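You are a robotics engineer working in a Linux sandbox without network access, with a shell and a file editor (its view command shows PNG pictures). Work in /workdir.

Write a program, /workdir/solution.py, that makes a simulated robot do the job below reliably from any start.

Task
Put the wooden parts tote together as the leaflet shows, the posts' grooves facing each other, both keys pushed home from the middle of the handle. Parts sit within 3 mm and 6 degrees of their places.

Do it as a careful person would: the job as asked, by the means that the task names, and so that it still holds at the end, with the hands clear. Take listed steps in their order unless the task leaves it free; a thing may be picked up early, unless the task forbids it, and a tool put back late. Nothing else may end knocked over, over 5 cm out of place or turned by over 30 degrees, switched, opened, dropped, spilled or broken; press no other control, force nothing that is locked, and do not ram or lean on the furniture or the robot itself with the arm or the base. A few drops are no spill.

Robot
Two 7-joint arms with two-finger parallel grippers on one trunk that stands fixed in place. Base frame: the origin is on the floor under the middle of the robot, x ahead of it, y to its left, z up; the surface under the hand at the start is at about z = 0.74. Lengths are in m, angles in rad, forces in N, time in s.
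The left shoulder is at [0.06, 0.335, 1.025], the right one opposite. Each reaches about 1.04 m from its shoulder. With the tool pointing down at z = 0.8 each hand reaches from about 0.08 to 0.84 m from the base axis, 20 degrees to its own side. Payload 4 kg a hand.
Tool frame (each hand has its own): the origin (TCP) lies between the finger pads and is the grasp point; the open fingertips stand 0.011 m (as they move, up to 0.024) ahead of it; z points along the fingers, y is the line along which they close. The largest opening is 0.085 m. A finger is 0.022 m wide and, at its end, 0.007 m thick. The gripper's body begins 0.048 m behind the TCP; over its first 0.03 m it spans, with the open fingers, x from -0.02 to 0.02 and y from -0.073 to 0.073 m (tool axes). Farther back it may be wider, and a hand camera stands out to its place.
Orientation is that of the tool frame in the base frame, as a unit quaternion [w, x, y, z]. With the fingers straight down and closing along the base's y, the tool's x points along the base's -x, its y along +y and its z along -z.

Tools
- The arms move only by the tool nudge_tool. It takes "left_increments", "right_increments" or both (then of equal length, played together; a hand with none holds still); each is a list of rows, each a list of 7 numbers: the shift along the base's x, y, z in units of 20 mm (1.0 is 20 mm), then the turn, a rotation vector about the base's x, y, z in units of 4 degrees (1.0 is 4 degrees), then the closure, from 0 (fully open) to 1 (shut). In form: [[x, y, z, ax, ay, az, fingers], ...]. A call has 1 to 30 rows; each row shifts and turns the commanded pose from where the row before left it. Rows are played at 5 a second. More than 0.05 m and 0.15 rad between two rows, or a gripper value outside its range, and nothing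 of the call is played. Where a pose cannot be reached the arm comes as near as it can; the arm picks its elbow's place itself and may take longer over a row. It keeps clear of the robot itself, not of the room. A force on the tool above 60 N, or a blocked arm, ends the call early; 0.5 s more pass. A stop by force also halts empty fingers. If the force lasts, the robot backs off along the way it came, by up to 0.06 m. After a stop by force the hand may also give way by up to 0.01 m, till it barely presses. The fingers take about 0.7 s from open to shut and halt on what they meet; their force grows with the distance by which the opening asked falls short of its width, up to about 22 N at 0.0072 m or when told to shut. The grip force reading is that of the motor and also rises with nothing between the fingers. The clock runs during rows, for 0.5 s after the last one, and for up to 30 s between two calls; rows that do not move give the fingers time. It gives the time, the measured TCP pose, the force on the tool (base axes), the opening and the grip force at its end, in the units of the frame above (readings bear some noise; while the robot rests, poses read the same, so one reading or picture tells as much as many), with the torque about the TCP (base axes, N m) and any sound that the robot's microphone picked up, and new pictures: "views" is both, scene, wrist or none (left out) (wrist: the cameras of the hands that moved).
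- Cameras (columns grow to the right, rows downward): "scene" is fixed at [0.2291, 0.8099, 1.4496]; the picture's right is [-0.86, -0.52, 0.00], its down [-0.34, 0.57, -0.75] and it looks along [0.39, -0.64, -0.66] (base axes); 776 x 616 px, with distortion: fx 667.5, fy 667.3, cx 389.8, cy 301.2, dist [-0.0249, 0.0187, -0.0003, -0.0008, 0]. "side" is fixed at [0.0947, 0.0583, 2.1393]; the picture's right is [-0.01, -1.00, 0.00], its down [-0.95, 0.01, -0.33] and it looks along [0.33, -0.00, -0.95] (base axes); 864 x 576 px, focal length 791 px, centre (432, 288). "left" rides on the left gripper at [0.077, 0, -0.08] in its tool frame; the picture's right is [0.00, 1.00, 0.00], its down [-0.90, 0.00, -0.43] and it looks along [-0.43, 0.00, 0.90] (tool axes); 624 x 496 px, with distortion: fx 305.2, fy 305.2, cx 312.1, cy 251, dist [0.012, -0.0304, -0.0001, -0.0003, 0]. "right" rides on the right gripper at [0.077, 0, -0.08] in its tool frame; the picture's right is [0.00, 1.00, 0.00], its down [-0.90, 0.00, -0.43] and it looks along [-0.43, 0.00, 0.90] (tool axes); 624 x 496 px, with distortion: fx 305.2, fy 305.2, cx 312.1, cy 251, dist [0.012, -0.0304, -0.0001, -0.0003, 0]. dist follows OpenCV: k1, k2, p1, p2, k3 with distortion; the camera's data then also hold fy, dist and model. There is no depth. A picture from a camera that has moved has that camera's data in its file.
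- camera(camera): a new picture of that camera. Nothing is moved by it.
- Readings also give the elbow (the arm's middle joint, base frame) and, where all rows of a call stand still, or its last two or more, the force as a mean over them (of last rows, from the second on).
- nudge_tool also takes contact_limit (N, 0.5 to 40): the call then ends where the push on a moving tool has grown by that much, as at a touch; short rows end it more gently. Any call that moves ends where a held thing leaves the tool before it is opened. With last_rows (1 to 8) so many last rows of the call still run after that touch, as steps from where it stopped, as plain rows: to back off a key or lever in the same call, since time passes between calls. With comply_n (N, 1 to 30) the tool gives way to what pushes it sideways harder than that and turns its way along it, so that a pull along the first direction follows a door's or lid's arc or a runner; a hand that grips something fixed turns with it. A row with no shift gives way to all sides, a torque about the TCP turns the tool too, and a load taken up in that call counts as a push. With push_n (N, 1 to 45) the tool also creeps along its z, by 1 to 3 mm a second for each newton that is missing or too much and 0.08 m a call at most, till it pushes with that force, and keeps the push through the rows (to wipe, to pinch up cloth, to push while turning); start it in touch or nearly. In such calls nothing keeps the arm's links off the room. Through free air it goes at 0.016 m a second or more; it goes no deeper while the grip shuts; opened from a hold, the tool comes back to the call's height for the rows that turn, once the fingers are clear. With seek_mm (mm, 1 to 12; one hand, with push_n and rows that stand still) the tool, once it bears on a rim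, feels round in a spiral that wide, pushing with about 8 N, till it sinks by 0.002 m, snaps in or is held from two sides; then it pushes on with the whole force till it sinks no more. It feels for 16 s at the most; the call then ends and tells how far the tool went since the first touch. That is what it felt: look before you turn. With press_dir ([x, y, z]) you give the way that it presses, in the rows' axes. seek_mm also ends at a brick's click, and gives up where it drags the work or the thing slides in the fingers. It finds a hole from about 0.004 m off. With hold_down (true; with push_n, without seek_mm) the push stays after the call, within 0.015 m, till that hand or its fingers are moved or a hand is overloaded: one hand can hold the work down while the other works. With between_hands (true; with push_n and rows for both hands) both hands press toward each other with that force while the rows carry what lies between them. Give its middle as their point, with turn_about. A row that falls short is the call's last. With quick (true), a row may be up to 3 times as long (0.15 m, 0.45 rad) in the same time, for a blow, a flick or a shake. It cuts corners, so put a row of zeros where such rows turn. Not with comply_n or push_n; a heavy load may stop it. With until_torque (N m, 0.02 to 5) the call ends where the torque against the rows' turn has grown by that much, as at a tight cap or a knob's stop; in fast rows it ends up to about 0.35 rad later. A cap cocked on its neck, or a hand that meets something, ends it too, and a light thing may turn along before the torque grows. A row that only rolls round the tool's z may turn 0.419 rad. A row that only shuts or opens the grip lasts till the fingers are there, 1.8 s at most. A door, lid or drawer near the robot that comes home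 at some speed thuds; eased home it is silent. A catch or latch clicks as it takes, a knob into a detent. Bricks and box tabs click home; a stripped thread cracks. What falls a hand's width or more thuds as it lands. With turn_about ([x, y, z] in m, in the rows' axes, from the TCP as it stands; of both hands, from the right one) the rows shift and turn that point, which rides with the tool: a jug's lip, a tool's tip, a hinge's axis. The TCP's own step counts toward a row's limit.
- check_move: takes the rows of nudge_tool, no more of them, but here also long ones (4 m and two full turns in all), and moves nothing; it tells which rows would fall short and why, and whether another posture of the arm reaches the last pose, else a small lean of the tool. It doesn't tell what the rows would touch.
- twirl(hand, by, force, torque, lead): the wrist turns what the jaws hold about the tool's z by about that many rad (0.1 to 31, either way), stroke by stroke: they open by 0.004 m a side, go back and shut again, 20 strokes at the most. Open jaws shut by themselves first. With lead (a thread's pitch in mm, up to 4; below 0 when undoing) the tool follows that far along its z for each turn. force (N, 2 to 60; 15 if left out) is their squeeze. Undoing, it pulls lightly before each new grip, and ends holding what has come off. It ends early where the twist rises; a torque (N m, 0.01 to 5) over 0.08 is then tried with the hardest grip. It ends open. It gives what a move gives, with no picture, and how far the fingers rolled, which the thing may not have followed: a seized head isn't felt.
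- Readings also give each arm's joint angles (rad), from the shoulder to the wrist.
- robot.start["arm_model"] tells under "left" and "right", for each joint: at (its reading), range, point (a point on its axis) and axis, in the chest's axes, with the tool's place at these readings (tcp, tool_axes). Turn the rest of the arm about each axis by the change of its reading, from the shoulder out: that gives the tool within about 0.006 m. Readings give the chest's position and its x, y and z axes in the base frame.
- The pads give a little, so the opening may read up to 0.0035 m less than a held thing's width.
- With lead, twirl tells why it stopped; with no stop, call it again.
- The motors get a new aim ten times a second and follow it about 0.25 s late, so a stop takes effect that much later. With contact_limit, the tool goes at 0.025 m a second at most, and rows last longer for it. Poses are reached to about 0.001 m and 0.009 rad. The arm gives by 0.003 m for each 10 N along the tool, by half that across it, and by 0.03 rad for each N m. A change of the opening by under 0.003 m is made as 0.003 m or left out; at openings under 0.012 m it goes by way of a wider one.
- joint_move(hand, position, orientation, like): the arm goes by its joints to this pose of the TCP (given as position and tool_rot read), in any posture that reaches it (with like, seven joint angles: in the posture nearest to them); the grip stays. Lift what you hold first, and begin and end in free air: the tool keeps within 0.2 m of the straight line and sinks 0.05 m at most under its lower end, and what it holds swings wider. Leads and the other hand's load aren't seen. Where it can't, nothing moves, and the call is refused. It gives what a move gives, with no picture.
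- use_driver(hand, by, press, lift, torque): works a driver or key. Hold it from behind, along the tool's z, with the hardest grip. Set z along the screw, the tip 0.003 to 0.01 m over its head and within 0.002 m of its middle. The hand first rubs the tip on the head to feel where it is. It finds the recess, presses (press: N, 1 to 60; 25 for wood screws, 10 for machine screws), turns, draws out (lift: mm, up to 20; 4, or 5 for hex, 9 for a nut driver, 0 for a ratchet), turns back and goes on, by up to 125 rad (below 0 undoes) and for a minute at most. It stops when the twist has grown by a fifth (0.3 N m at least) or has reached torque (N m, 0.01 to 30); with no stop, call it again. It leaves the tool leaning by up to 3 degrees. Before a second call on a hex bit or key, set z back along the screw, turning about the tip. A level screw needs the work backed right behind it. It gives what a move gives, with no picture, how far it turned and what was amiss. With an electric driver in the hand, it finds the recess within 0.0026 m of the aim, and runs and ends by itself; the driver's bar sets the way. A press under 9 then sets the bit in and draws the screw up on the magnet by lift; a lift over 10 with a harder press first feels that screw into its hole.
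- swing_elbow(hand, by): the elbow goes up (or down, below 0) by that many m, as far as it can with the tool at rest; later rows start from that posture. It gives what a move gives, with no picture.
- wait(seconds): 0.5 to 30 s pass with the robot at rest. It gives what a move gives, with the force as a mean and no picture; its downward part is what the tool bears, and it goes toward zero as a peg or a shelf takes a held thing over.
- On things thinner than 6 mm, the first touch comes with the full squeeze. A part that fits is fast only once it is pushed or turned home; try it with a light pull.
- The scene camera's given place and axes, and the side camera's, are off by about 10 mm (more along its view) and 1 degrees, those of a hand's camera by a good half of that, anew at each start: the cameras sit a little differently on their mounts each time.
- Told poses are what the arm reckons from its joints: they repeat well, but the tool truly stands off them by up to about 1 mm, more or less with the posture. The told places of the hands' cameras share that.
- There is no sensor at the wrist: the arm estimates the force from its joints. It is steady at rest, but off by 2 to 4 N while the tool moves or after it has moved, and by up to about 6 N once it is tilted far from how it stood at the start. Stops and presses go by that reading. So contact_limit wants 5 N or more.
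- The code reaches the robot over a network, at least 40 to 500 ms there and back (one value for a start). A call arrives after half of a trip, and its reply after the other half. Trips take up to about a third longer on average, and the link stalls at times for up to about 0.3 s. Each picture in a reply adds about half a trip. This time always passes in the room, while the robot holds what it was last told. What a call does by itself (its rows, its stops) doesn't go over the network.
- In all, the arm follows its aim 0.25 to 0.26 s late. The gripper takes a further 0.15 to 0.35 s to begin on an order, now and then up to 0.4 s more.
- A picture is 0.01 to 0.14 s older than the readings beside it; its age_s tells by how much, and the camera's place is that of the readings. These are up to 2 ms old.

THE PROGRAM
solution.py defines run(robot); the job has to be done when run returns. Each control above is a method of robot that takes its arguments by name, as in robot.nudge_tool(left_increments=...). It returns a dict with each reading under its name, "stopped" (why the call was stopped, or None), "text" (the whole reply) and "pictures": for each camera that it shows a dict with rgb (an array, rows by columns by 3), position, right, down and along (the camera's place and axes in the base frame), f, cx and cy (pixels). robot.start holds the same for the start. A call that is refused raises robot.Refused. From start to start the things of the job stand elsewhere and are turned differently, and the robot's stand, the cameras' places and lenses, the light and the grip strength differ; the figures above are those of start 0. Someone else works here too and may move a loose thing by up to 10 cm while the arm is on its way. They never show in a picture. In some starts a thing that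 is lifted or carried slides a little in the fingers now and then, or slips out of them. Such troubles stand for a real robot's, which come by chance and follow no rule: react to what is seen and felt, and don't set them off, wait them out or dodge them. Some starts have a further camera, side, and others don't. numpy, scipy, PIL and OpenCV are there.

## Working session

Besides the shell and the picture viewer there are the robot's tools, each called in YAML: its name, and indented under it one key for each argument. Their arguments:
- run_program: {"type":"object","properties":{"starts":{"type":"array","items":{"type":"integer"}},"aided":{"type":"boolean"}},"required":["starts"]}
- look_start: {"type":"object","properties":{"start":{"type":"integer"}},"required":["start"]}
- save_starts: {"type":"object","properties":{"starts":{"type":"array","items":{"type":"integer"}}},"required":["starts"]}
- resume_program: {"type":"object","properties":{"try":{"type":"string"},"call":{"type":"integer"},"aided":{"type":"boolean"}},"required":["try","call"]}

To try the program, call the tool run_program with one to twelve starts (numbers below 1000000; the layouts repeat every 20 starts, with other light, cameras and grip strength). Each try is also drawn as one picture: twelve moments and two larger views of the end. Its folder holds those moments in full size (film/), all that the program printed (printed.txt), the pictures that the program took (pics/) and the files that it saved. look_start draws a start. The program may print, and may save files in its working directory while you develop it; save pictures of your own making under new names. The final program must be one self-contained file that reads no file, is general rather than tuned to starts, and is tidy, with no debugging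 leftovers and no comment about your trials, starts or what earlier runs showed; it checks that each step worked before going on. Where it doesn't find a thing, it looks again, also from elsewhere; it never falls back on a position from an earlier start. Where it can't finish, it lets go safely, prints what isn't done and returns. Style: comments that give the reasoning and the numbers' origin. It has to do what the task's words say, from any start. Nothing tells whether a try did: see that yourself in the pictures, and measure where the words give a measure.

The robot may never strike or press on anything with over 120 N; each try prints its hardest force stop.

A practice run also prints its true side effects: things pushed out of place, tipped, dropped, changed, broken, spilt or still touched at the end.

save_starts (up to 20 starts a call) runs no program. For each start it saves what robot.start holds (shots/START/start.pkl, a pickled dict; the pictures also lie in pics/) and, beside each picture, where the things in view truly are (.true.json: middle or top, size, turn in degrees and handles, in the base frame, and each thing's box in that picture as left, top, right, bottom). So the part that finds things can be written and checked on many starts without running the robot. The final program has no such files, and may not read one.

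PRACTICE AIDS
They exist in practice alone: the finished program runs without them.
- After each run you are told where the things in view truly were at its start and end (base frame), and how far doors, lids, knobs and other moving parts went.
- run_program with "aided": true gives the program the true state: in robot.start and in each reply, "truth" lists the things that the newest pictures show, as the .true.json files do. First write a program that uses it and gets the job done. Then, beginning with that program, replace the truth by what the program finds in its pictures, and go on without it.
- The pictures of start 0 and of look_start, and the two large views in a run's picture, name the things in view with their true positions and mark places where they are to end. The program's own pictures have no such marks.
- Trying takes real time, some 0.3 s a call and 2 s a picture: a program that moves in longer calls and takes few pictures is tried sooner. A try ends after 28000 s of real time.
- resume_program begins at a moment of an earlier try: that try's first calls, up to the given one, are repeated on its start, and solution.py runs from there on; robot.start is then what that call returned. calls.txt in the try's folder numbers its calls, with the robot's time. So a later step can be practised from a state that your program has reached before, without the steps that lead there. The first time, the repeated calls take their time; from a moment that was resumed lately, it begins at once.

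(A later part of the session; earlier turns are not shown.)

```bash
cd /workdir; cat src/50_job.py | sed -n 1,440p
```

```text
# ---------------------------------------------------------------- the leaflet

class Seat:
    """A part's place in the tote, in the base's frame.

    The part goes in along `way` (in its own frame) by `stroke`.  It first meets the things of the
    kind `host` at its `joints`.  `play` is how loosely it sits once it is in.
    """

    def __init__(self, kind, pose, stroke, host, joints, play, way=-Z):
        self.kind, self.pose, self.stroke, self.host, self.play, self.way = kind, pose, stroke, host, play, way
        self.joints = np.array(joints, float)
        self.part = self.started = None
        self.steps = self.pushes = 0

    def poses(self):
        """All but the posts and keys fit either way round."""
        return [self.pose] if self.kind in (POST, KEY) else [self.pose, self.pose @ turn(Z, 180)]


def ends(y):
    return [(0, j * y, 0) for j in SIGNS]


def leaflet():
    """The seats of steps 2 to 9; the first step, the base, lies ready.  Within a step, the far seats come first."""
    x, y = CORNER
    across, panel_play = turn(Z, 90), (0.6, 0.5, 0.1, 0.1, 0.8, 0.3)
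    return [
        # Each post is turned so that its grooves face its two neighbours.
        *(Seat(POST, shift(i * x, j * y, 4) @ turn(Z, yaw), 14, BASE, [(11, 11, 0), (-11, -11, 0)], (0.3, 0.3, 0.1, 0.5, 0.5, 0.6))
          for i, j, yaw in ((1, 1, 180), (1, -1, 90), (-1, 1, -90), (-1, -1, 0))),
        Seat(LONG, shift(z=11.5), 6.5, BASE, ends(92), (0.3, 0.4, 0.1, 0.05, 0.6, 0.2)),
        *(Seat(END, shift(0, j * y, FLOOR) @ across, 80, POST, ends(54), panel_play) for j in SIGNS),
        *(Seat(SIDE, shift(i * x, 0, FLOOR), 80, POST, ends(99), panel_play) for i in SIGNS),
        *(Seat(SHORT, shift(0, 51 * j, FLOOR) @ across, 79, SIDE, ends(56), (0.5, 0.5, 0.1, 0.1, 0.8, 1)) for j in (1, -1, 0)),
        *(Seat(RAIL, shift(i * x, 0, 4 + POST_TOP), 13, POST, ends(y), (0.8, 0.8, 0.15, 0.1, 0.4, 0.3)) for i in SIGNS),
        Seat(HANDLE, shift(z=156), 32, END, ends(y), (0.8, 1.5, 0.2, 0.1, 0.5, 0.3)),
        # A key goes outward from the handle's middle, till its head lies against the tenon.
        *(Seat(KEY, turn(Z, yaw) @ shift(0, y - 2.9, 168), 25.2, END, [(3.8, 25, 4), (-3.8, 25, 4)], (0.8, 2, 0.6, 1, 1, 2), Y)
          for yaw in (0, 180))]


# ---------------------------------------------------------------- holds

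# How each kind is held to be set in: the axis along which the fingers close, the part's width there,
# the spot (x, y), how low the pads' lowest corner comes, and how much less that hold is liked.
HOLDS = {
    POST: [(X, 22, (0, 0), 66, 0), (Y, 22, (0, 0), 66, 0)],
    LONG: [(X, 6, (0, y), 38, abs(y) / 15) for y in (0, 25, -25)],
    END: [(X, 6, (0, 0), 140, 0), (Y, 22, (0, 0), 141, 0.5), *((X, 6, (0, j * 32), 86, 2) for j in SIGNS)],
    SIDE: [(X, 6, (0, y), 50, abs(y) / 15) for y in (0, 25, -25)],
    # The long divider crosses a short one's middle.
    SHORT: [(X, 6, (0, j * y), 41, y / 60) for y in (19, 25, 30, 35, 39) for j in SIGNS],
    RAIL: [(X, 22, (0, 0), -4, 0)],
    HANDLE: [(X, 36, (0, 0), -4, 0)],
    # The pads stay behind the head's face, which comes to lie against the tenon; the more so, the more they are tilted.
    KEY: [(X, 15.7, (0, -13.3 - back), 3, back / 4) for back in (0, 1.5, 4.2)]}

TILTS = (0, 12, -12, 24, -24, 35, -35, 45, -45)
SPARES = (20, 10, 5)      # the fingers open this much wider than a part to take it, as room allows
AJAR = 12                 # and this much to let go
HOVER = 45                # over a part or a seat, before the hand comes straight down


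def grasps(kind):
    """The holds of a kind at each tilt.  A tilt about the closing axis keeps the pads flat on the part."""
    for (axis, width, spot, lowest, cost), side, tilt in itertools.product(HOLDS[kind], SIGNS, TILTS):
        angle = np.radians(tilt)
        height = lowest + PAD_MIDDLE * np.cos(angle) + PAD_WIDTH / 2 * abs(np.sin(angle))
        tool = frame((*spot, height), side * axis, -Z) @ turn(Y, tilt) @ shift(z=PAD_MIDDLE - fingertip(width))
        yield Grasp(tool, width, cost + (tilt / 40) ** 2, FIRM)


def opened(width, spare):
    return hand_shape(round(min(width + spare, WIDEST)))


def way_off(tool):
    """The way by which the open fingers leave a part: upward between the pads, or backward if these lie nearly level."""
    return unit(Z - tool[:3, 1] * tool[2, 1]) if abs(tool[2, 1]) < 0.7 else -tool[:3, 2]


def deepest_hold(part, facing, strip, others, everything):
    """The hold on a strip of a part's surface that goes as deep as the things around it allow, or None.
    The strip is as wide as a pad, and given in a frame that faces as the tool is to."""
    tips = strip[:, 2].min() + 26
    while (held := strip[strip[:, 2] < tips]).size:
        low, high = held[:, 1].min(), held[:, 1].max()
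        pads = held[held[:, 1] < low + 0.6], held[held[:, 1] > high - 0.6]
        area, width = GRAIN ** 2 * min(map(len, pads)), high - low
        tool, lack = facing @ shift(0, (low + high) / 2, tips - fingertip(min(width, WIDEST))), 3
        if width < WIDEST - SPARES[-1] and area >= 30 and norm((pads[0].mean(0) - pads[1].mean(0))[::2]) < 4:
            lack = 1.3 - clearance(opened(width, SPARES[-1]), tool, everything, 2)
            lack = lack if lack > 0 else 1.3 - clearance(opened(width, 0), tool, others, 2)
            if lack <= 0:
                # A small patch, far from the part's middle, lets the part turn under its own weight.
                lever = norm(pads[0].mean(0)[::2] - carry(inv(facing) @ part.pose, middle_of(part.kind))[::2])
                return Grasp(inv(part.pose) @ tool, width, 1 + tool[2, 2] + (40 + lever) / area, area)
        tips -= (lack + 0.3) / max(-facing[2, 2], 0.4)
    return None


def loose_grasps(part, others):
    """Holds on any two opposite faces of a part, from above or aslant, all along it."""
    points, everything = carry(part.pose, surface(part.kind)[0]), join(others, part.solid)
    step = min(12, np.ptp(points, axis=0).max() / 7)
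    axes = [axis for axis in part.pose[:3, :3].T if abs(axis[2]) < 0.97]
    for closing, side, tilt in itertools.product(axes, SIGNS, range(-75, 76, 15)):
        facing = frame(points.mean(0), side * closing, closing * closing[2] - Z) @ turn(Y, tilt)
        local = carry(inv(facing), points)
        for x in np.arange(local[:, 0].min() - 4, local[:, 0].max() + 5, step) if facing[2, 2] < -0.2 else ():
            strip = local[abs(local[:, 0] - x) < PAD_WIDTH / 2] - x * X
            if grasp := deepest_hold(part, facing @ shift(x), strip, others, everything):
                yield grasp


# ---------------------------------------------------------------- planning

Take = namedtuple('Take', 'hand part grasp')
# The hand lets go `early`, by so many mm, where it has no room to take the part all the way.
Plan = namedtuple('Plan', 'hand part grasp seat pose early', defaults=[0])


class Planner(Cell):
    """Chooses hands and holds."""

    def short_of(self, seat, pose, by):
        """Where a part is when it has `by` still to go to its seat, if all sits where it should.  A key
        is kept 0.8 mm over the handle, in the middle of the room that the tenon's hole leaves it."""
        return self.base.pose @ pose @ shift(*-by * seat.way + 0.8 * Z * (seat.kind is KEY))

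    @staticmethod
    def pick_poses(take):
        """The tool over the part, on it, and with the part lifted a little."""
        tool = take.part.pose @ take.grasp.tool
        return take.hand.leaned(shift(*HOVER * way_off(tool)) @ tool), tool, shift(z=18) @ tool

    def place_poses(self, plan):
        """The tool over the seat, with the part about to enter, with it home, and drawn back."""
        hand, _, grasp, seat, pose, early = plan
        entry, home = (self.short_of(seat, pose, by) @ grasp.tool for by in (seat.stroke + 12, early))
        return hand.leaned(shift(z=18) @ entry), entry, home, hand.leaned(shift(z=HOVER + 10) @ home)

    def takes(self, parts):
        """All ways to take one of the parts that an arm can reach, each with its cost."""
        options = []
        for part in parts:
            loose = loose_grasps(part, self.obstacles(part)) if part.own.play[2] > 1 else []
            for grasp, hand in itertools.product([*grasps(part.kind), *loose], self.hands):
                take = Take(hand, part, grasp)
                if (part.pose @ grasp.tool)[2, 2] < -0.2:
                    tools = self.pick_poses(take)
                    strain = hand.strain(np.array(tools)).max() + hand.dislike(tools[0])
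                    options.append((strain + grasp.cost + norm(part.pose[:2, 3] - hand.shoulder[:2]) / 400, take))
        return sorted((option for option in options if option[0] < np.inf), key=lambda option: option[0])

    def plans(self, takes, seat):
        """Those of the takes that hold firmly and with which the hand also reaches a seat, the easiest first."""
        options = []
        takes = [(cost, take) for cost, take in takes if take.grasp.area >= FIRM * (0.3 if seat.kind is KEY else 1)]
        for (cost, take), pose in itertools.product(takes, seat.poses()):
            plan = Plan(*take, seat, pose)
            options.append((cost + 1.5 * take.hand.strain(np.array(self.place_poses(plan))).max(), plan))
        return [plan for cost, plan in sorted(options, key=lambda option: option[0]) if cost < np.inf]

    def spare(self, take):
        """By how much the fingers can open to come down on a part; 0 if they can't come down on it."""
        hand, part, grasp = take[:3]
        over, on, _ = self.pick_poses(Take(hand, part, grasp))
        way, everything = [over] + line(over, on, 8), join(self.obstacles(part), part.solid)
        return next((spare for spare in SPARES if self.is_clear(hand, opened(grasp.width, spare), way, everything, 1.2)), 0)

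    def can_place(self, plan, margin=2):
        hand, part, grasp = plan[:3]
        above, entry, home, away = self.place_poses(plan)
        others, seated = self.obstacles(part), part.kind.shape.at(home @ inv(grasp.tool))
        return (self.is_clear(hand, opened(grasp.width, 0), line(above, entry, 8) + line(entry, home, 8), others, margin)
                and self.is_clear(hand, opened(grasp.width, AJAR), [home] + line(home, away, 8), join(others, seated), margin))

    def can_carry(self, take, goal):
        """Whether a route leads from where a part now is to a tool pose, with the other arm parked."""
        hand, part, grasp = take[:3]
        shape = join(opened(grasp.width, 0), part.kind.shape.at(inv(grasp.tool)))
        parked = self.other(hand).body(self.parking(self.other(hand))).grown(25)
        start = self.lifted(shape, part.pose @ grasp.tool, self.obstacles(part))
        return bool(self.route(hand, shape, start, goal, join(self.obstacles(part), parked), hand.posture(start).roll))

    def placings(self, part, seat, hands):
        """The plans by which the hands could set a part in, once they had it."""
        takes = [(grasp.cost, Take(hand, part, grasp)) for hand in hands for grasp in grasps(part.kind)]
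        return filter(self.can_place, self.plans(takes, seat))

    def meetings(self, take, placings):
        """Poses in front of the robot to which a part can be carried, each with a plan by which the other
        hand takes it over there and sets it in."""
        giver, part, grasp = take
        taker, held, obstacles = self.other(giver), opened(grasp.width, AJAR), self.obstacles(part)
        turns = np.tile(SAME, (600, 1, 1))
        turns[:, :3, :3] = Rotation.random(len(turns), np.random.default_rng(0)).as_matrix()
        places = [shift(x, self.kit.pose[1, 3] + y, TABLE_Z + 330) for x in (400, 480) for y in (-100, 0, 100)]
        poses = np.concatenate([place @ turns @ shift(*-grasp.tool[:3, 3]) for place in places])
        giving = giver.strain(poses @ grasp.tool)
        for plan in placings:
            wide = opened(plan.grasp.width, SPARES[0])
            way = [plan.grasp.tool @ shift(z=-back) for back in range(0, 61, 10)]
            if plan.hand is taker and all(clearance(wide, tool, join(held.at(grasp.tool), part.kind.shape), 5) >= 5 for tool in way):
                strains = giving + np.maximum(*(taker.strain(poses @ tool) for tool in way[::6]))
                for k in np.argsort(strains)[:min(8, (strains < 1).sum())]:
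                    gives, takes = poses[k] @ grasp.tool, [poses[k] @ tool for tool in way]
                    if (self.is_clear(giver, held, [gives], obstacles, 30) and self.is_clear(taker, wide, takes, obstacles, 30)
                            and taker.arm_clearance(takes, giver.body(gives)) > 30 and self.can_carry(take, gives)):
                        yield poses[k], plan
                        break

    def stagings(self, take, placings, rest):
        """Poses on the bare mat, with a given side down, in which a key can be laid to be taken anew.  If it is
        upright, one of the placings must be able to take it from there."""
        hand, part, grasp = take
        if (rest @ grasp.tool)[2, 2] > -0.55:
            return
        obstacles = self.obstacles(part)
        spots = carry(self.kit.pose, [(x, y, 0) for x in range(-150, 111, 20) for y in range(-380, 381, 20)])
        # Nothing within 40 mm of a spot is as much as 7 mm high, so the fingers have room all round.
        standing = self.obstacles(part, *(thing for thing in self.board if thing.kind in (GREEN_MAT, RIM, SURROUNDINGS)))
        spots = spots[standing.distance(spots, 40) >= 40]
        lying = shift(z=0.5 - carry(rest, part.kind.shape.points)[:, 2].min()) @ rest
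        poses = np.array([shift(*spot) @ turn(Z, yaw) @ lying for spot in spots for yaw in range(0, 360, 30)])

        def strains(arm, tool):
            return np.maximum(arm.strain(poses @ tool), arm.strain(shift(z=HOVER) @ poses @ tool))
        onward = np.array([strains(plan.hand, plan.grasp.tool) + 0.1 * rank for rank, plan in enumerate(placings)])
        costs = strains(hand, grasp.tool) + (onward.min(0) if rest is SAME else strains(hand, inv(rest) @ turn(X, 180)))
        for k in np.argsort(costs)[:min(12, (costs < 3).sum())]:
            laid = Thing(part.kind, Link(poses[k]))
            tool = poses[k] @ grasp.tool
            if (all(self.is_clear(hand, opened(grasp.width, spare), [tool, shift(z=HOVER) @ tool], obstacles, 1) for spare in (0, AJAR))
                    and (rest is not SAME or self.spare(placings[onward[:, k].argmin()]._replace(part=laid)))
                    and self.can_carry(take, shift(z=HOVER) @ tool)):
                yield poses[k]

    def resting_place(self, take, origin):
        """Where to put down a part that can't be got any farther: back where it was, if the hand now gets there.
        Otherwise, hanging straight under the hand, on a bare spot, where it has the most room to fall over."""
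        hand, part, grasp = take
        obstacles, poses = self.obstacles(part), [origin]
        flat = [thing for thing in self.board if thing.kind in (GREEN_MAT, RIM, SURROUNDINGS)]
        spots = carry(self.kit.pose, [(x, y, -BOARD * (y > 400)) for x in range(-140, 111, 25) for y in range(-380, 521, 25)])
        rooms = self.obstacles(part, *flat).distance(spots, 120)
        depth = max(carry(inv(grasp.tool), part.kind.shape.points)[:, 2].max(), fingertip(grasp.width)) + 1.5
        for spot, yaw in itertools.product(spots[np.argsort(-rooms)], range(0, 360, 45)):
            poses.append(shift(*spot + depth * Z) @ turn(Z, yaw) @ turn(X, 180) @ inv(grasp.tool))
        for pose in poses:
            tools = [pose @ grasp.tool, shift(z=HOVER) @ pose @ grasp.tool]
            if (hand.strain(np.array(tools)).max() < np.inf and self.is_clear(hand, opened(grasp.width, SPARES[-1]), tools, obstacles, 0.5)
                    and (pose is origin or clearance(part.kind.shape, pose, obstacles, 1) > 0.5) and self.can_carry(take, tools[1])):
                return pose
        return origin

    def slides(self, part):
        """Level moves of a part that meet nothing and keep it on the table; first those after which there are the most ways to take it."""
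        others, pose, options = self.obstacles(part), part.own.pose, []
        raised = shift(z=2.5) @ part.pose
        least = min(clearance(part.kind.shape, raised, others, 1), 0.5) - 0.5
        for bearing in range(0, 360, 30):
            moves = np.outer(np.arange(3, 91, 3), carry(turn(Z, bearing), X))
            free = list(itertools.takewhile(lambda move: (
                clearance(part.kind.shape, shift(*move) @ raised, others, 1) > least
                and (move + carry(pose, middle_of(part.kind)))[0] > TABLE_SPAN[0, 0] + 35), moves))
            for move in free[len(free) // 2::max(len(free) // 2 - 1, 1)] if len(free) > 3 else ():
                part.own.put(shift(*move) @ pose)
                takes = (take for _, take in self.takes([part]) if self.spare(take))
                options.append((len(list(itertools.islice(takes, 8))) - abs(norm(move) - 50) / 30 - move[0] / 100, move))
                part.own.put(pose)
        return [move for _, move in sorted(options, key=lambda option: -option[0])]

    def touches(self, part, move):
        """Hands, and poses for them, with the shut fingertips on top of a part and room for a move; near its middle first."""
        others, solid, shut = self.obstacles(part), part.solid, hand_shape(0)
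        points, normals, _ = skin(part.kind)
        tops = carry(part.pose, points[unit(normals) @ part.pose[2, :3] > 0.6])
        tops = tops[np.argsort(norm(tops - carry(part.pose, middle_of(part.kind)), axis=1) - 2 * tops[:, 2])][::10]
        turns = [turn(Z, bearing) @ turn(Y, tilt) @ turn(Z, roll) @ turn(X, 180) for tilt in (0, 20, 40)
                 for bearing in range(0, 360, 45 if tilt else 360) for roll in range(0, 360, 45)]
        for top in tops:
            tools = shift(*top) @ turns @ shift(z=-fingertip(0))
            options = [(strain + tool[2, 2], hand, tool) for hand in self.hands
                       for tool, strain in zip(tools, hand.strain(tools) + hand.strain(shift(*move) @ tools)) if strain < 2]
            for _, hand, tool in sorted(options, key=lambda option: option[0] + option[1].dislike(option[2])):
                on = next((on for on in (shift(z=z) @ tool for z in np.arange(0, 10, 0.5)) if clearance(shut, on, solid, 1) > 0), None)
                if on is not None:
                    way = line(hand.leaned(shift(z=HOVER) @ on), on, 8) + line(on, shift(*move) @ on, 8)
                    if self.is_clear(hand, shut, way, others, 3):
                        yield hand, on

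    def detours(self, takes, seat):
        """Where no hold serves both to take a part and to set it in: a take, a pose to carry the part to, and the
        plan of the hand that takes it over there, or None if it is laid down.  A key that isn't
        upright and can't be handed over is laid on its back or a side, to be turned farther next time."""
        takes = list(itertools.islice(takes, 40 if seat.kind is KEY else 120))
        if takes:
            placings = list(self.placings(takes[0].part, seat, self.hands))
            rests = resting_turns()[:4] if seat.kind is KEY and placings else []
            for rest in rests[:1] + [None] + rests[1:]:
                for take in takes:
                    if rest is None:
                        yield from ((take, pose, plan) for pose, plan in self.meetings(take, placings))
                    else:
                        yield from ((take, pose, None) for pose in self.stagings(take, placings, rest))

    def first_take(self, parts, seat):
        """The easiest way to take one of the parts so that it can be set in, at once or by a detour; or None."""
        takes = self.takes(parts)
        for plan in self.plans(takes, seat):
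            if self.can_place(plan) and self.spare(plan) and self.can_carry(plan, self.place_poses(plan)[0]):
                return Take(*plan[:3])
        for part in parts[::-1]:
            for take, _, _ in self.detours((take for _, take in takes if take.part is part and self.spare(take)), seat):
                return take
        return None


# ---------------------------------------------------------------- the job

MOST_STEPS = 30           # at one seat, before the job is given up; two to four do when all goes well
STUCK_PLAY = (1, 1, 3, 3, 2, 1)     # a part that hasn't gone home is still guided by its joints
HOME_WITHIN = 2.8, 5      # mm and degrees; the task allows 3 and 6
GROOVE_LEAN = 16          # degrees; so far the long divider can fall over in its groove
TENON, KEY_HEAD = 6, 13   # their thicknesses as the fingers read them
KEY_TIP = 3.5             # how far a key goes in before it binds


class Job(Planner):
    def __init__(self, robot):
        super().__init__(robot)
        self.seats = leaflet()
        self.groove, self.crossing = (next(seat for seat in self.seats if seat.kind is kind) for kind in (LONG, SHORT))
        self.preparations = [self.find_kit, self.survey, self.find_leaflet]
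        self.origin, self.mishaps_before = None, 0      # as the held part was taken up

    # ---- taking a part

    def confirm(self, part, hand):
        """Looks at a part from just above it.  Someone may have moved it."""
        before, views = part.pose, self.look(hand)
        in_sight = fit(views, self.things)[part].expected > 12
        #DEV log('  pick look', part.own.slack[:3].round(2), np.degrees(part.own.slack[3:]).round(2), 'arm', hand.link.slack[:3].round(2))
        if part.kind is POST and read_grooves(views, self.things, part):
            raise Trouble("the post's grooves face another way")
        length, degrees = apart(before, part.pose)
        if in_sight and borne_out(views, self.things, part) < 0.5 or length > 4 or degrees > 8:
            self.lose(part)
            raise Trouble(f'the {part.kind.name} is not where it was')

    def close_on(self, take, tool):
        """Slides the open fingers over a part and shuts them.  Where that fails they are drawn back."""
        hand, part, grasp = take[:3]
        start, gap = hand.tool, hand.gap
        if not hand.move(*line(hand.tool, tool, 6), contact_limit=8):
            hand.set_gap(0)
            if -PAD_GIVE < hand.gap - grasp.width < 2:
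                return True
            hand.set_gap(gap)
        hand.move(start)
        return False

    def pick(self, take):
        hand, part, grasp = take
        over, on, _ = self.pick_poses(take)
        self.travel(hand, over, min(grasp.width + self.spare(take), WIDEST), [on])
        self.confirm(part, hand)
        if not self.close_on(take, hand.reading_for(hand.link.pose, part.pose @ grasp.tool)):
            self.lose(part)
            raise Trouble(f'the fingers missed the {part.kind.name}')
        self.origin, self.mishaps_before = part.pose, len(hand.mishaps)
        hand.hold(part, grasp)
        self.rise(hand)

    def observe(self, part, eyes):
        """Looks at a held part and at the tote.  The part may have slid or turned between the pads."""
        views, start = self.look(*eyes), part.own.pose
        slides = np.array([(x, 0, z, 0, np.radians(tilt), 0) for x in range(-8, 9) for z in range(-8, 17)
                           for tilt in np.arange(-8, 8.1, 0.8)])

        def trial(guess):
            part.own.home, part.own.slack = part.own.home @ guess, part.own.slack * (0, 1, 0, 1, 0, 1)
            slide, gain = vote(views, self.things, part, slides)
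            if gain > 5:
                part.own.home = part.own.home @ twist(slide)
            #DEV log('   slide', slide[[0, 2]], np.degrees(slide[4]).round(1), round(gain), level=2)

        trial(SAME)
        fit(views, self.things)
        share = borne_out(views, self.things, part)
        if share < 0.55:
            results = []
            for x, tilt in itertools.product((0, 15, -15), range(-45, 46, 15)):
                part.own.put(start)
                trial(shift(x) @ turn(Y, tilt))
                found, expected = fit(views, self.things, only=part)[part]
                results.append((2 * found - expected, part.own.pose))
            part.own.put(max(results, key=lambda result: result[0])[1])
            fit(views, self.things)
            share = borne_out(views, self.things, part)
        #DEV log('  observe', round(share, 2), 'moved', untwist(inv(start) @ part.own.pose)[:3].round(1), np.degrees(untwist(inv(start) @ part.own.pose)[3:]).round(1), 'base', self.base.own.slack[:2].round(2))
        if share < 0.4:
            part.own.put(start)
            raise Trouble(f'the {part.kind.name} is not in the fingers as it was')
        # A slide within the pads' plane is for good; across it, the pads still hold the part as they did.
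        part.own.home = part.own.home @ twist(part.own.slack * (1, 0, 1, 0, 1, 0))
        part.own.slack = part.own.slack * (0, 1, 0, 1, 0, 1)
        return views

    def hand_over(self, giver, pose, plan):
        """Passes a part to the other hand, at a pose in front of the robot."""
        part, taker = giver.load, plan.hand
        #DEV log('HANDOVER', giver.name, plan.grasp.tool[:3, 3].round(), plan.grasp.tool[:3, 2].round(2))
        self.park(taker)
        self.travel(giver, pose @ giver.grasp.tool)
        self.spread(taker, plan.grasp.width + SPARES[0])
        self.follow(taker, self.way_to(taker, part.pose @ plan.grasp.tool @ shift(z=-60), True))
        self.observe(part, self.hands)
        if apart(pose, part.pose)[0] > 10 or apart(pose, part.pose)[1] > 8:
            raise Trouble(f'the {part.kind.name} has turned in the fingers')
        taker.move(taker.reading_for(taker.link.pose, part.pose @ plan.grasp.tool @ shift(z=-45)))
        if not self.close_on(plan, taker.reading_for(taker.link.pose, part.pose @ plan.grasp.tool)):
            raise Trouble(f'the {taker.name} hand missed the {part.kind.name}')
        giver.load = None
        taker.hold(part, plan.grasp)
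        giver.set_gap(min(giver.width + AJAR, WIDEST))
        giver.move(*line(giver.tool, giver.tool @ shift(z=-50), 10))

    def lay_down(self, hand, pose):
        """Lowers a held part to a pose, or till it touches, and lets go."""
        part = hand.load
        #DEV log('LAY', hand.name, (inv(self.kit.pose) @ pose)[:3, 3].round(), 'up', pose[2, :3].round(2))
        tool = hand.reading_for(part.pose, pose)
        self.travel(hand, shift(z=HOVER - 6) @ self.lifted(self.in_hand(hand), tool, self.obstacles()))
```

```bash
cd /workdir; cat src/50_job.py | sed -n 440,874p
```

```text
        self.travel(hand, shift(z=HOVER - 6) @ self.lifted(self.in_hand(hand), tool, self.obstacles()))
        hand.move(*line(hand.tool, shift(z=8) @ tool, 5), *line(shift(z=8) @ tool, tool, 2), contact_limit=6)
        hand.load = None
        part.links = self.kit, Link(inv(self.kit.pose) @ pose, LOOSE_PLAY)
        if apart(hand.tool, tool)[0] > 3:
            self.lose(part)
        hand.set_gap(min(hand.width + AJAR, WIDEST))
        hand.move(hand.leaned(shift(*HOVER * way_off(tool)) @ hand.tool))

    def put_by(self, hand):
        part = hand.load
        self.lay_down(hand, self.resting_place(Take(hand, part, hand.grasp), self.origin))
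        if part in self.parts:
            self.lose(part)

    def drag(self, part):
        """Slides a part that no hand can take to where there is more room, under the shut fingertips.  They
        are sent 2.5 mm too deep, which the arm's give turns into a press of about 8 N."""
        choice = next(((*touch, move) for move in self.slides(part)[:8] for touch in self.touches(part, move)), None)
        if not choice:
            self.lose(part)
            raise Trouble(f'no hand can take or shift the {part.kind.name} where it lies')
        hand, on, move = choice
        #DEV log('DRAG', part.kind.name, hand.name, move.round(), 'tool z', on[:3, 2].round(2), 'at', carry(inv(part.pose), carry(on, fingertip(0) * Z)).round())
        self.travel(hand, hand.leaned(shift(z=HOVER) @ on), 0, [on, shift(*move) @ on])
        self.confirm(part, hand)
        on = shift(z=-2.5) @ hand.reading_for(hand.link.pose, on)
        if not hand.move(*line(hand.tool, on, 4), contact_limit=16):
            hand.move(*line(on, shift(*move) @ on, 4), contact_limit=16)
        part.own.put(shift(*(hand.tool - on)[:2, 3]) @ part.own.pose)
        self.lose(part)
        hand.mishaps.append(on)
        hand.move(hand.leaned(shift(z=HOVER) @ hand.tool))

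    # ---- setting it in

    def hosts(self, seat, pose):
        """Each joint's point at the moment of entry, and the thing that it enters."""
        points = carry(self.short_of(seat, pose, seat.stroke), seat.joints)
        built = [thing for thing in self.things if thing.kind is seat.host and (thing.seat or thing is self.base)]
        return [(point, min(built, key=lambda thing: norm((thing.pose[:3, 3] - point)[:2]))) for point in points]

    def target(self, seat, pose, depth):
        """Where the part should be when it is `depth` deep in its joints, these being where they were last seen."""
        points, moves = [], []
        for point, host in self.hosts(seat, pose):
            ideal = chained(host.links[:-1]) @ host.own.home if host.seat else host.pose
            points.append(point)
            moves.append(carry(host.pose @ inv(ideal), point) - point)
        span = points[0] - points[1]
        yaw = angle_about(Z, span, span + moves[0] - moves[1])
        return shift(*np.mean(moves, 0)) @ turn(Z, yaw, np.mean(points, 0)) @ self.short_of(seat, pose, seat.stroke - depth)

    def miss(self, plan, depth):
        """How far each joint of the part is from where it should be at a depth, in the seat's axes."""
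        _, part, _, seat, pose, _ = plan
        return carry(inv(self.target(seat, pose, depth)) @ part.pose, seat.joints) - seat.joints

    def bring(self, plan, depth, offset=SAME):
        """The tool reading that has the part at a depth in its joints."""
        hand, part, _, seat, pose, _ = plan
        return hand.reading_for(part.pose, self.target(seat, pose, depth) @ offset)

    def watch(self, plan):
        """Brings the free hand's camera to where it tells the most about the joints, beside the carrying hand's."""
        hand, part, _, seat, pose, _ = plan
        watcher = self.other(hand)
        self.spread(watcher)
        hosts = self.hosts(seat, pose)
        trial = Link(SAME, ARM_PLAY)
        columns, firmness = unknowns([trial] + [link for thing in self.things for link in thing.links])
        errors = np.concatenate([leverage(part.links, np.tile(point, (3, 1)), np.eye(3), columns)
                                 - leverage(host.links, np.tile(point, (3, 1)), np.eye(3), columns) for point, host in hosts])

        def knowledge(view):
            marks = Marks(view, self.things)
            slopes = marks.slopes(columns) * marks.weight[:, None] / MARK_ERROR
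            return slopes.T @ slopes

        def doubt(tool):
            trial.home = tool
            hands = join(hand.shape, hand_shape(85).at(tool)).grown(2)
            known = own + knowledge(View(watcher.picture, hands, trial, watcher.mount))
            return np.sqrt(np.trace(errors @ np.linalg.solve(known, errors.T)) / len(errors))

        firmness[columns[part.own]][[0, 2]] = 5 ** -2       # the part may have slid by several mm
        own = np.diag(firmness) + knowledge(View(hand.picture, hand.shape.grown(2), hand.link, hand.mount))
        stroke = [self.other_arm(watcher).at(shift(*(tool - hand.tool)[:3, 3])) for tool in self.place_poses(plan)]
        middle = np.mean([point for point, _ in hosts], 0)
        goals = list(self.vantages(watcher, middle, (190, 240, 300, 360), (20, 35, 50), keep_free=stroke))
        goals.sort(key=lambda tool: doubt(tool) * (1 + 0.15 * watcher.strain(tool) + 0.5 * watcher.dislike(tool)))
        #DEV log('  watch', len(goals), 'doubt', [round(float(doubt(g)), 2) for g in goals[:1] + goals[-1:]], goals and (carry(goals[0], CAMERA[:3, 3]) - middle).round())
        return [hand, watcher] if self.try_travel(watcher, goals) else [hand]

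    def poise(self, plan, offset):
        """Stands the part 1 mm before its joints.  The joints of the arm stick, and don't follow a small
        correction, so each try is a fresh approach from 2 mm off."""
        hand, part, _, seat, pose, _ = plan
        for k in range(3):
            tool = self.bring(plan, -1.2, offset)
            back = carry(turn(Z, 137 * k), (1.5, 0, 0)) - 2 * part.pose[:3, :3] @ seat.way
            hand.move(shift(*back) @ tool, tool)
            miss = carry(inv(self.target(seat, pose, -1.2) @ offset) @ part.pose, seat.joints) - seat.joints
            #DEV log('   poise', miss.round(2).tolist(), level=2)
            if abs(miss * (1 - abs(seat.way))).max() < 0.4 + 0.15 * k:
                break

    def push(self, plan, eyes, offset):
        """One try at the joints.  Returns whether the part went home."""
        hand, part, _, seat, _, early = plan
        self.poise(plan, offset)
        # The joints are entered slowly.  Where only one end lands on a rim, the part turns between the pads
        # under too little force to be felt, and would soon jam; so it is looked at before it goes deeper.
        for depth, step in ((4, 1), (seat.stroke + (-early or 2.5), 3)):
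            hand.move(*line(hand.aim, self.bring(plan, depth, offset if step == 1 else SAME), step), contact_limit=6)
            #DEV log('  pushed to', depth, self.miss(plan, min(depth, seat.stroke)).round(2).tolist(), hand.force)
            self.observe(part, eyes)
            #DEV log('  seen', self.miss(plan, min(depth, seat.stroke)).round(2).tolist())
            if self.miss(plan, depth)[:, 2].max() > 2.5:
                break
        # No rim lies this near a seat, so from here the part sinks home by itself.
        return self.miss(plan, seat.stroke - early)[:, 2].max() < min(seat.stroke / 2, 4)

    def insert(self, plan, eyes):
        """Gets a part home.  Where it lands on a rim instead, it is drawn back, seen anew and tried a little aside."""
        hand, part, _, seat, _, _ = plan
        for _ in range(3):
            hand.move(*line(hand.aim, self.bring(plan, -3), 4), contact_limit=15)
            self.observe(part, eyes)
            if not self.can_place(plan._replace(grasp=hand.grasp), 0.3):
                raise Trouble(f'the {part.kind.name} has slid too far in the fingers')
            seat.pushes += 1
            if self.push(plan, eyes, shift(*carry(turn(Z, 137 * seat.pushes), 0.5 * (seat.pushes > 2) * X))):
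                return
            heights = self.miss(plan, 0)[:, 2]
            hand.move(*line(hand.aim, shift(z=3 - heights.min()) @ hand.aim, 4), contact_limit=15)
            if np.ptp(heights) > 8:
                # Stuck askew, it may have lifted other parts along as it was drawn back.
                self.inspect()
                break
        raise Trouble(f'the {part.kind.name} would not go in')

    def find_hosts(self, plan, views):
        """A panel that leans by its own thickness has one edge where its model has the other, and a fit would settle for that."""
        for host in {host for _, host in self.hosts(plan.seat, plan.pose)} - {self.base}:
            leans = np.random.default_rng(0).normal(size=(400, 6)) * 1.3 * host.own.play - host.own.slack
            lean, gain = vote(views, self.things, host, leans)
            #DEV log('   host', host.kind.name, lean[:3].round(1), np.degrees(lean[3:]).round(1), round(gain), level=2)
            if gain > 10:
                host.own.slack = host.own.slack + lean

    def let_go(self, hand, pose, play):
        """Leaves the held part at a pose on the base."""
        part, hand.load = hand.load, None
        part.links = (*self.base.links, Link(pose, play))
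        hand.set_gap(hand.width + AJAR)
        hand.move(hand.leaned(shift(z=HOVER + 10) @ hand.tool))

    def place(self, plan):
        hand, part, _, seat, pose, _ = plan
        above, entry, home, away = self.place_poses(plan)
        self.travel(hand, above, onward=[entry, home, away])
        hand.move(*line(above, entry, 5), contact_limit=10)
        eyes = self.watch(plan)
        views = self.observe(part, eyes)
        if seat.kind is POST and read_grooves(views, self.things, part):
            raise Trouble("the post's grooves face another way")
        self.find_hosts(plan, views)
        if seat.kind is KEY:
            return self.start_key(plan, eyes)
        self.insert(plan, eyes)
        self.let_go(hand, pose, seat.play)
        if self.seen_in(seat, part, self.look(*eyes)) < 0.45 or not self.accept(seat, part):
            self.lose(part)
            raise Trouble(f'the {part.kind.name} was not seen to stay in its place')

    def seen_in(self, seat, part, views):
        """Fits a part to views of its seat, leaving it free to be stuck above that.  Returns the share of its edges that show."""
        part.own.set(part.own.home, np.maximum(seat.play, STUCK_PLAY))
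        leans = np.linspace(-GROOVE_LEAN, GROOVE_LEAN, 21) if seat is self.groove else (-3, 0, 3)
        lifts = np.array([(0, 0, z, *np.radians([tip, lean]), 0) for z in range(31) for tip in range(-10, 11) for lean in leans])
        lift, gain = vote(views, self.things, part, lifts)
        part.own.slack = lift * (gain > 25)
        fit(views, self.things, (4, 3), only=part)
        fit(views, self.things, (2, 1.5))
        #DEV log('  SITS', part.kind.name, round(borne_out(views, self.things, part), 2), part.own.slack[:3].round(2), np.degrees(part.own.slack[3:]).round(2), 'gain', round(gain))
        return borne_out(views, self.things, part)

    def accept(self, seat, part):
        """Counts a seat as filled if the part's middle is near enough to its place."""
        home, middle = part.own.home, shift(*middle_of(part.kind))
        if seat.kind is POST and not grooves_known(part):
            read_grooves(self.look_round((part.pose @ middle)[:3, 3], POST_TOP, 3), self.things, part)
        pose = part.own.pose
        length, degrees = apart(home @ middle, pose @ middle)
        if length < HOME_WITHIN[0] and degrees < HOME_WITHIN[1]:
            part.own.set(home, seat.play)
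            part.own.slack = untwist(inv(home) @ pose)
            part.seat, seat.part = seat, part
        elif seat is self.groove and carry(twist(part.own.slack), seat.joints)[:, 2].max() < 3:
            seat.started = part
        return bool(seat.part)

    # ---- what is already in

    def look_at_tote(self):
        return self.look_round(carry(self.base.pose, 80 * Z), 150, 4)

    def inspect(self, views=None):
        """Judges anew each part in the tote that doesn't show where it was left, and always the long divider,
        which a jolt can tip over in its groove till a short one crosses it.  The keys are judged by touch."""
        views = views or self.look_at_tote()
        tally, amiss = fit(views, self.things), []
        for seat in self.seats:
            if (part := seat.part or seat.started) and seat.kind is not KEY:
                found, expected = tally[part]
                #DEV if expected > 80 and found < expected / 2: log('DOUBT', part.kind.name, round(found), round(expected))
                doubtful = expected > 80 and found < expected / 2 or seat is self.groove and not self.crossing.part
                if doubtful and not self.still_sits(seat, part, views):
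                    amiss.append(part.kind.name)
        if amiss:
            raise Trouble(f'no longer in place: {", ".join(amiss)}')

    def still_sits(self, seat, part, views):
        """A part is taken to sit right unless the views show it otherwise."""
        seat.part = seat.started = part.seat = None
        share = self.seen_in(seat, part, views)
        if share < 0.25:
            self.lose(part)
            return False
        if share < 0.5:
            part.own.slack = np.zeros(6)
        return self.accept(seat, part)

    def straighten(self, seat):
        """The fingers come down astride the long divider's top, wide enough for a lean either way, and shut where it ought to be."""
        part, wide = seat.started, 52
        obstacles, options = join(self.obstacles(part), part.solid), []
        for hand, grasp in itertools.product(self.hands, grasps(LONG)):
            on = self.base.pose @ part.own.home @ shift(z=10) @ grasp.tool
            way = [hand.leaned(shift(z=HOVER) @ on), on]
            cost = hand.strain(np.array(way)).max() + hand.dislike(way[0]) + grasp.cost
            if cost < np.inf and self.is_clear(hand, opened(wide, 0), way, obstacles, 1.5):
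                options.append((cost, Take(hand, part, grasp), way))
        if not options:
            seat.started = None
            raise Trouble('no hand has room to straighten the long divider')
        _, take, (over, on) = min(options, key=lambda option: option[0])
        hand = take.hand
        #DEV log('STRAIGHTEN', hand.name, take.grasp.tool[:3, 2].round(2), take.grasp.tool[:3, 3].round())
        self.travel(hand, over, wide, [on])
        self.look(hand)
        if self.close_on(take, hand.reading_for(hand.link.pose, on)):
            hand.set_gap(take.grasp.width + AJAR)
            hand.move(over)
        self.inspect()

    # ---- the keys

    def start_key(self, plan, eyes):
        """A key binds once its tapered tip is in the tenon, and from there on drags the loose frame along, either
        way.  So the hand that brought it only starts it, and lets go with the frame upright again."""
        hand, part, _, seat, pose, _ = plan
        hand.move(*line(hand.aim, self.bring(plan, -3), 4), contact_limit=15)
        self.observe(part, eyes)
        self.poise(plan, SAME)
        for depth in (KEY_TIP + 2.5, KEY_TIP):
            hand.move(*line(hand.aim, self.bring(plan, depth), 1), contact_limit=6)
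            #DEV log('  key to', depth, self.miss(plan, depth).round(2).tolist(), hand.force)
        seat.started = part
        self.let_go(hand, pose @ shift(y=KEY_TIP - seat.stroke), LOOSE_PLAY)

    def astride(self, seat, gap, stance):
        """The tool with one finger behind a key's tenon and the other a gap away, toward the handle's middle.  The
        tips stay over the shank, 0.7 mm above the top of the tenon's hole.  The stance is a tilt and a side."""
        tilt, side = stance
        tips = (0, TENON - gap / 2, 10.3 + 3.8 * abs(np.tan(np.radians(tilt))))
        return self.base.pose @ seat.pose @ frame(tips, side * Y, -Z) @ turn(Y, tilt) @ shift(z=-fingertip(gap))

    def press_key(self, seat):
        """Squeezes a started key home between the fingers, so that the push, which would tip the tote, is taken
        by the tenon's back.  The fingers shut toward their middle, so the hand moves along, stroke by stroke."""
        part, shut = seat.started, TENON + KEY_HEAD
        wide, outward = shut + seat.stroke + 12, shift(*6 * (self.base.pose @ seat.pose)[:3, 1])

        def way(stance):
            on = outward @ self.astride(seat, wide, stance)
            return [shift(z=HOVER) @ on, on, self.astride(seat, shut, stance)]

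        def cost(hand, stance):
            tools = way(stance)
            clear = self.is_clear(hand, opened(wide, 0), tools, self.obstacles(*self.parts), 5)
            return hand.strain(np.array(tools)).max() + (stance[0] / 20) ** 2 + norm(tools[1][:2, 3] - hand.shoulder[:2]) / 400 + 10 * (not clear)

        hand, stance = min(itertools.product(self.hands, itertools.product(TILTS[:7], SIGNS)), key=lambda choice: cost(*choice))
        over, on, _ = way(stance)
        #DEV log('PRESS', hand.name, stance, round(cost(hand, stance), 2))
        self.travel(hand, over, wide, [on])
        self.look(hand)
        if hand.move(*line(hand.tool, hand.reading_for(hand.link.pose, on), 5), contact_limit=8):
            hand.move(over)
            raise Trouble('the fingers did not get astride the key')
        gap = shut + seat.stroke - KEY_TIP + 2
        hand.play([hand.reading_for(hand.link.pose, self.astride(seat, gap, stance))] * 3, gap=gap)
        for _ in range(14):
            # The full squeeze takes an opening 7.2 mm under the width; the frame leans 2 mm ahead of each stroke.
            gap = hand.gap
            hand.move(hand.reading_for(hand.link.pose, self.astride(seat, max(gap - 4, shut), stance)))
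            hand.set_gap(gap - 9.5)
            #DEV log('  squeezed', round(gap, 1), round(hand.gap, 1), 'grip', _N[2][hand.name + '_finger_force'], hand.force)
            if hand.gap > gap - 0.25 or hand.gap < shut - PAD_GIVE:
                break
        gap = hand.gap
        hand.move(hand.reading_for(hand.link.pose, self.astride(seat, max(gap, shut), stance)))
        hand.set_gap(max(gap, shut) + AJAR)
        hand.move(hand.leaned(shift(z=HOVER) @ hand.tool))
        if not shut - PAD_GIVE < gap < shut + seat.stroke - 1:
            seat.started = None
            self.lose(part)
            raise Trouble('the key has missed its hole')
        part.own.set(seat.pose @ shift(y=min(shut - gap, 0)), seat.play)
        if gap > shut + 1.2:
            raise Trouble(f'the key is stuck {gap - shut:.0f} mm short of home')
        part.seat, seat.part = seat, part
        if seat is self.seats[-1]:
            self.inspect()

    # ---- the whole

    def holder(self):
        return next((hand for hand in self.hands if hand.load), None)

    def recover(self, lost):
        """Looks for a lost part around where it last was.  By the tote, it may be in its seat, where its
        colour would not give it away, and it may have jolted other parts."""
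        near = carry(inv(self.kit.pose) @ lost.pose, middle_of(lost.kind))
        views = self.look_at_tote() if norm(near[:2]) < 250 else []
        seat = next(seat for seat in self.seats if seat.kind is lost.kind and not seat.part)
        part = Thing(lost.kind, *self.base.links, Link(seat.pose, seat.play))
        self.parts.append(part)
        if views and self.seen_in(seat, part, views) > 0.6:
            self.accept(seat, part)
        else:
            self.parts.remove(part)
            self.search(lost.kind, [(*np.clip(near, *TABLE_SPAN)[:2], 0)], views)
        self.lost.remove(lost)
        if views:
            self.inspect(views)

    def fetch(self, seat, parts):
        """Gets one of the parts into a hand; first of all one that has fallen on the tote.  The first
        short divider and the handle bar the way to earlier parts, so these are looked over once more."""
        if seat is self.crossing or seat.kind is HANDLE:
            self.inspect()
        fallen = [part for part in parts if (abs(carry(inv(self.base.pose), part.solid.points)[:, :2]) < BASE_SIZE / 2).all(1).any()]
        take = self.first_take(fallen, seat) or self.first_take(parts, seat)
        if not take:
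            return self.drag(parts[-1])
        #DEV log('PLAN', seat.kind.name, seat.pose[:2, 3].round(), take.hand.name, 'from', take.part.own.home[:2, 3].round(), 'tool z', take.grasp.tool[:3, 2].round(2), 'y', take.grasp.tool[:3, 1].round(2), 'at', take.grasp.tool[:3, 3].round(), 'area', take.grasp.area)
        self.pick(take)

    def deliver(self, hand, seat):
        """Sets in the part that a hand holds, or else gets it a step nearer to that.  A part that is let go
        early has at least half of its way behind it, and drops the rest in its joints."""
        take = Take(hand, hand.load, hand.grasp)
        if hand.load.kind is not seat.kind or len(hand.mishaps) - self.mishaps_before >= 4:
            return self.put_by(hand)
        for early, plan in itertools.product(range(0, int(min(seat.stroke / 2, 15)) + 1, 3), self.plans([(0, take)], seat)):
            plan = plan._replace(early=early)
            if self.can_place(plan, 1) and self.can_carry(plan, self.place_poses(plan)[0]):
                #DEV if early: log('EARLY', early)
                return self.place(plan)
        for _, pose, plan in self.detours([take], seat):
            return self.hand_over(hand, pose, plan) if plan else self.lay_down(hand, pose)
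        return self.put_by(hand)

    def advance(self, seat):
        """Takes the next step toward filling a seat, from however things stand."""
        parts = [part for part in self.parts if part.kind is seat.kind and not part.seat]
        if self.preparations:
            self.preparations[0]()
            del self.preparations[0]
        elif self.holder():
            self.deliver(self.holder(), seat)
        elif self.lost:
            self.recover(self.lost[0])
        elif seat.started:
            (self.press_key if seat.kind is KEY else self.straighten)(seat)
        elif parts:
            self.fetch(seat, parts)
        elif not (self.search(seat.kind, SWEEP) or self.search(seat.kind, np.add(SWEEP, (60, 90, 0)))):
            raise Impasse(f'no {seat.kind.name} was found on the table')

    def build(self):
        """Fills the seats in their order.  Whatever goes wrong, the hands first get clear."""
        shaken = False
        while seat := next((seat for seat in self.seats if not seat.part), None):
            #DEV checkpoint(self) if not self.holder() and not self.preparations else None
            seat.steps += 1
            if seat.steps > MOST_STEPS:
                raise Impasse(f'the {seat.kind.name} could not be set in')
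            try:
                for hand in self.hands if shaken else []:
                    self.rise(hand)
                shaken = False
                self.advance(seat)
                for hand in self.hands:
                    if hand.flipped and not hand.load:
                        self.unflip(hand)
            except Trouble as trouble:
                print(f'Setback: {trouble}.')
                #DEV log('TROUBLE', trouble)
                shaken = True
            for hand in self.hands:
                hand.mishaps = [] if seat.part else hand.mishaps + [hand.goal] * shaken
        #DEV final(self)

    def withdraw(self):
        for hand in self.hands:
            self.rise(hand)
        if self.holder():
            self.put_by(self.holder())
        for hand in sorted(self.hands, key=lambda hand: -hand.tool[2, 3]):
            self.travel(hand, self.parking(hand))


def run(robot):
    job = Job(robot)
    for stage in (job.build, job.withdraw):
        try:
            stage()
        except (Trouble, Impasse) as trouble:
            print(f'Stopped: {trouble}.')
    missing = [seat.kind.name for seat in job.seats if not seat.part]
    print('Not set in: ' + ', '.join(missing) if missing else 'The tote is complete.')
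```

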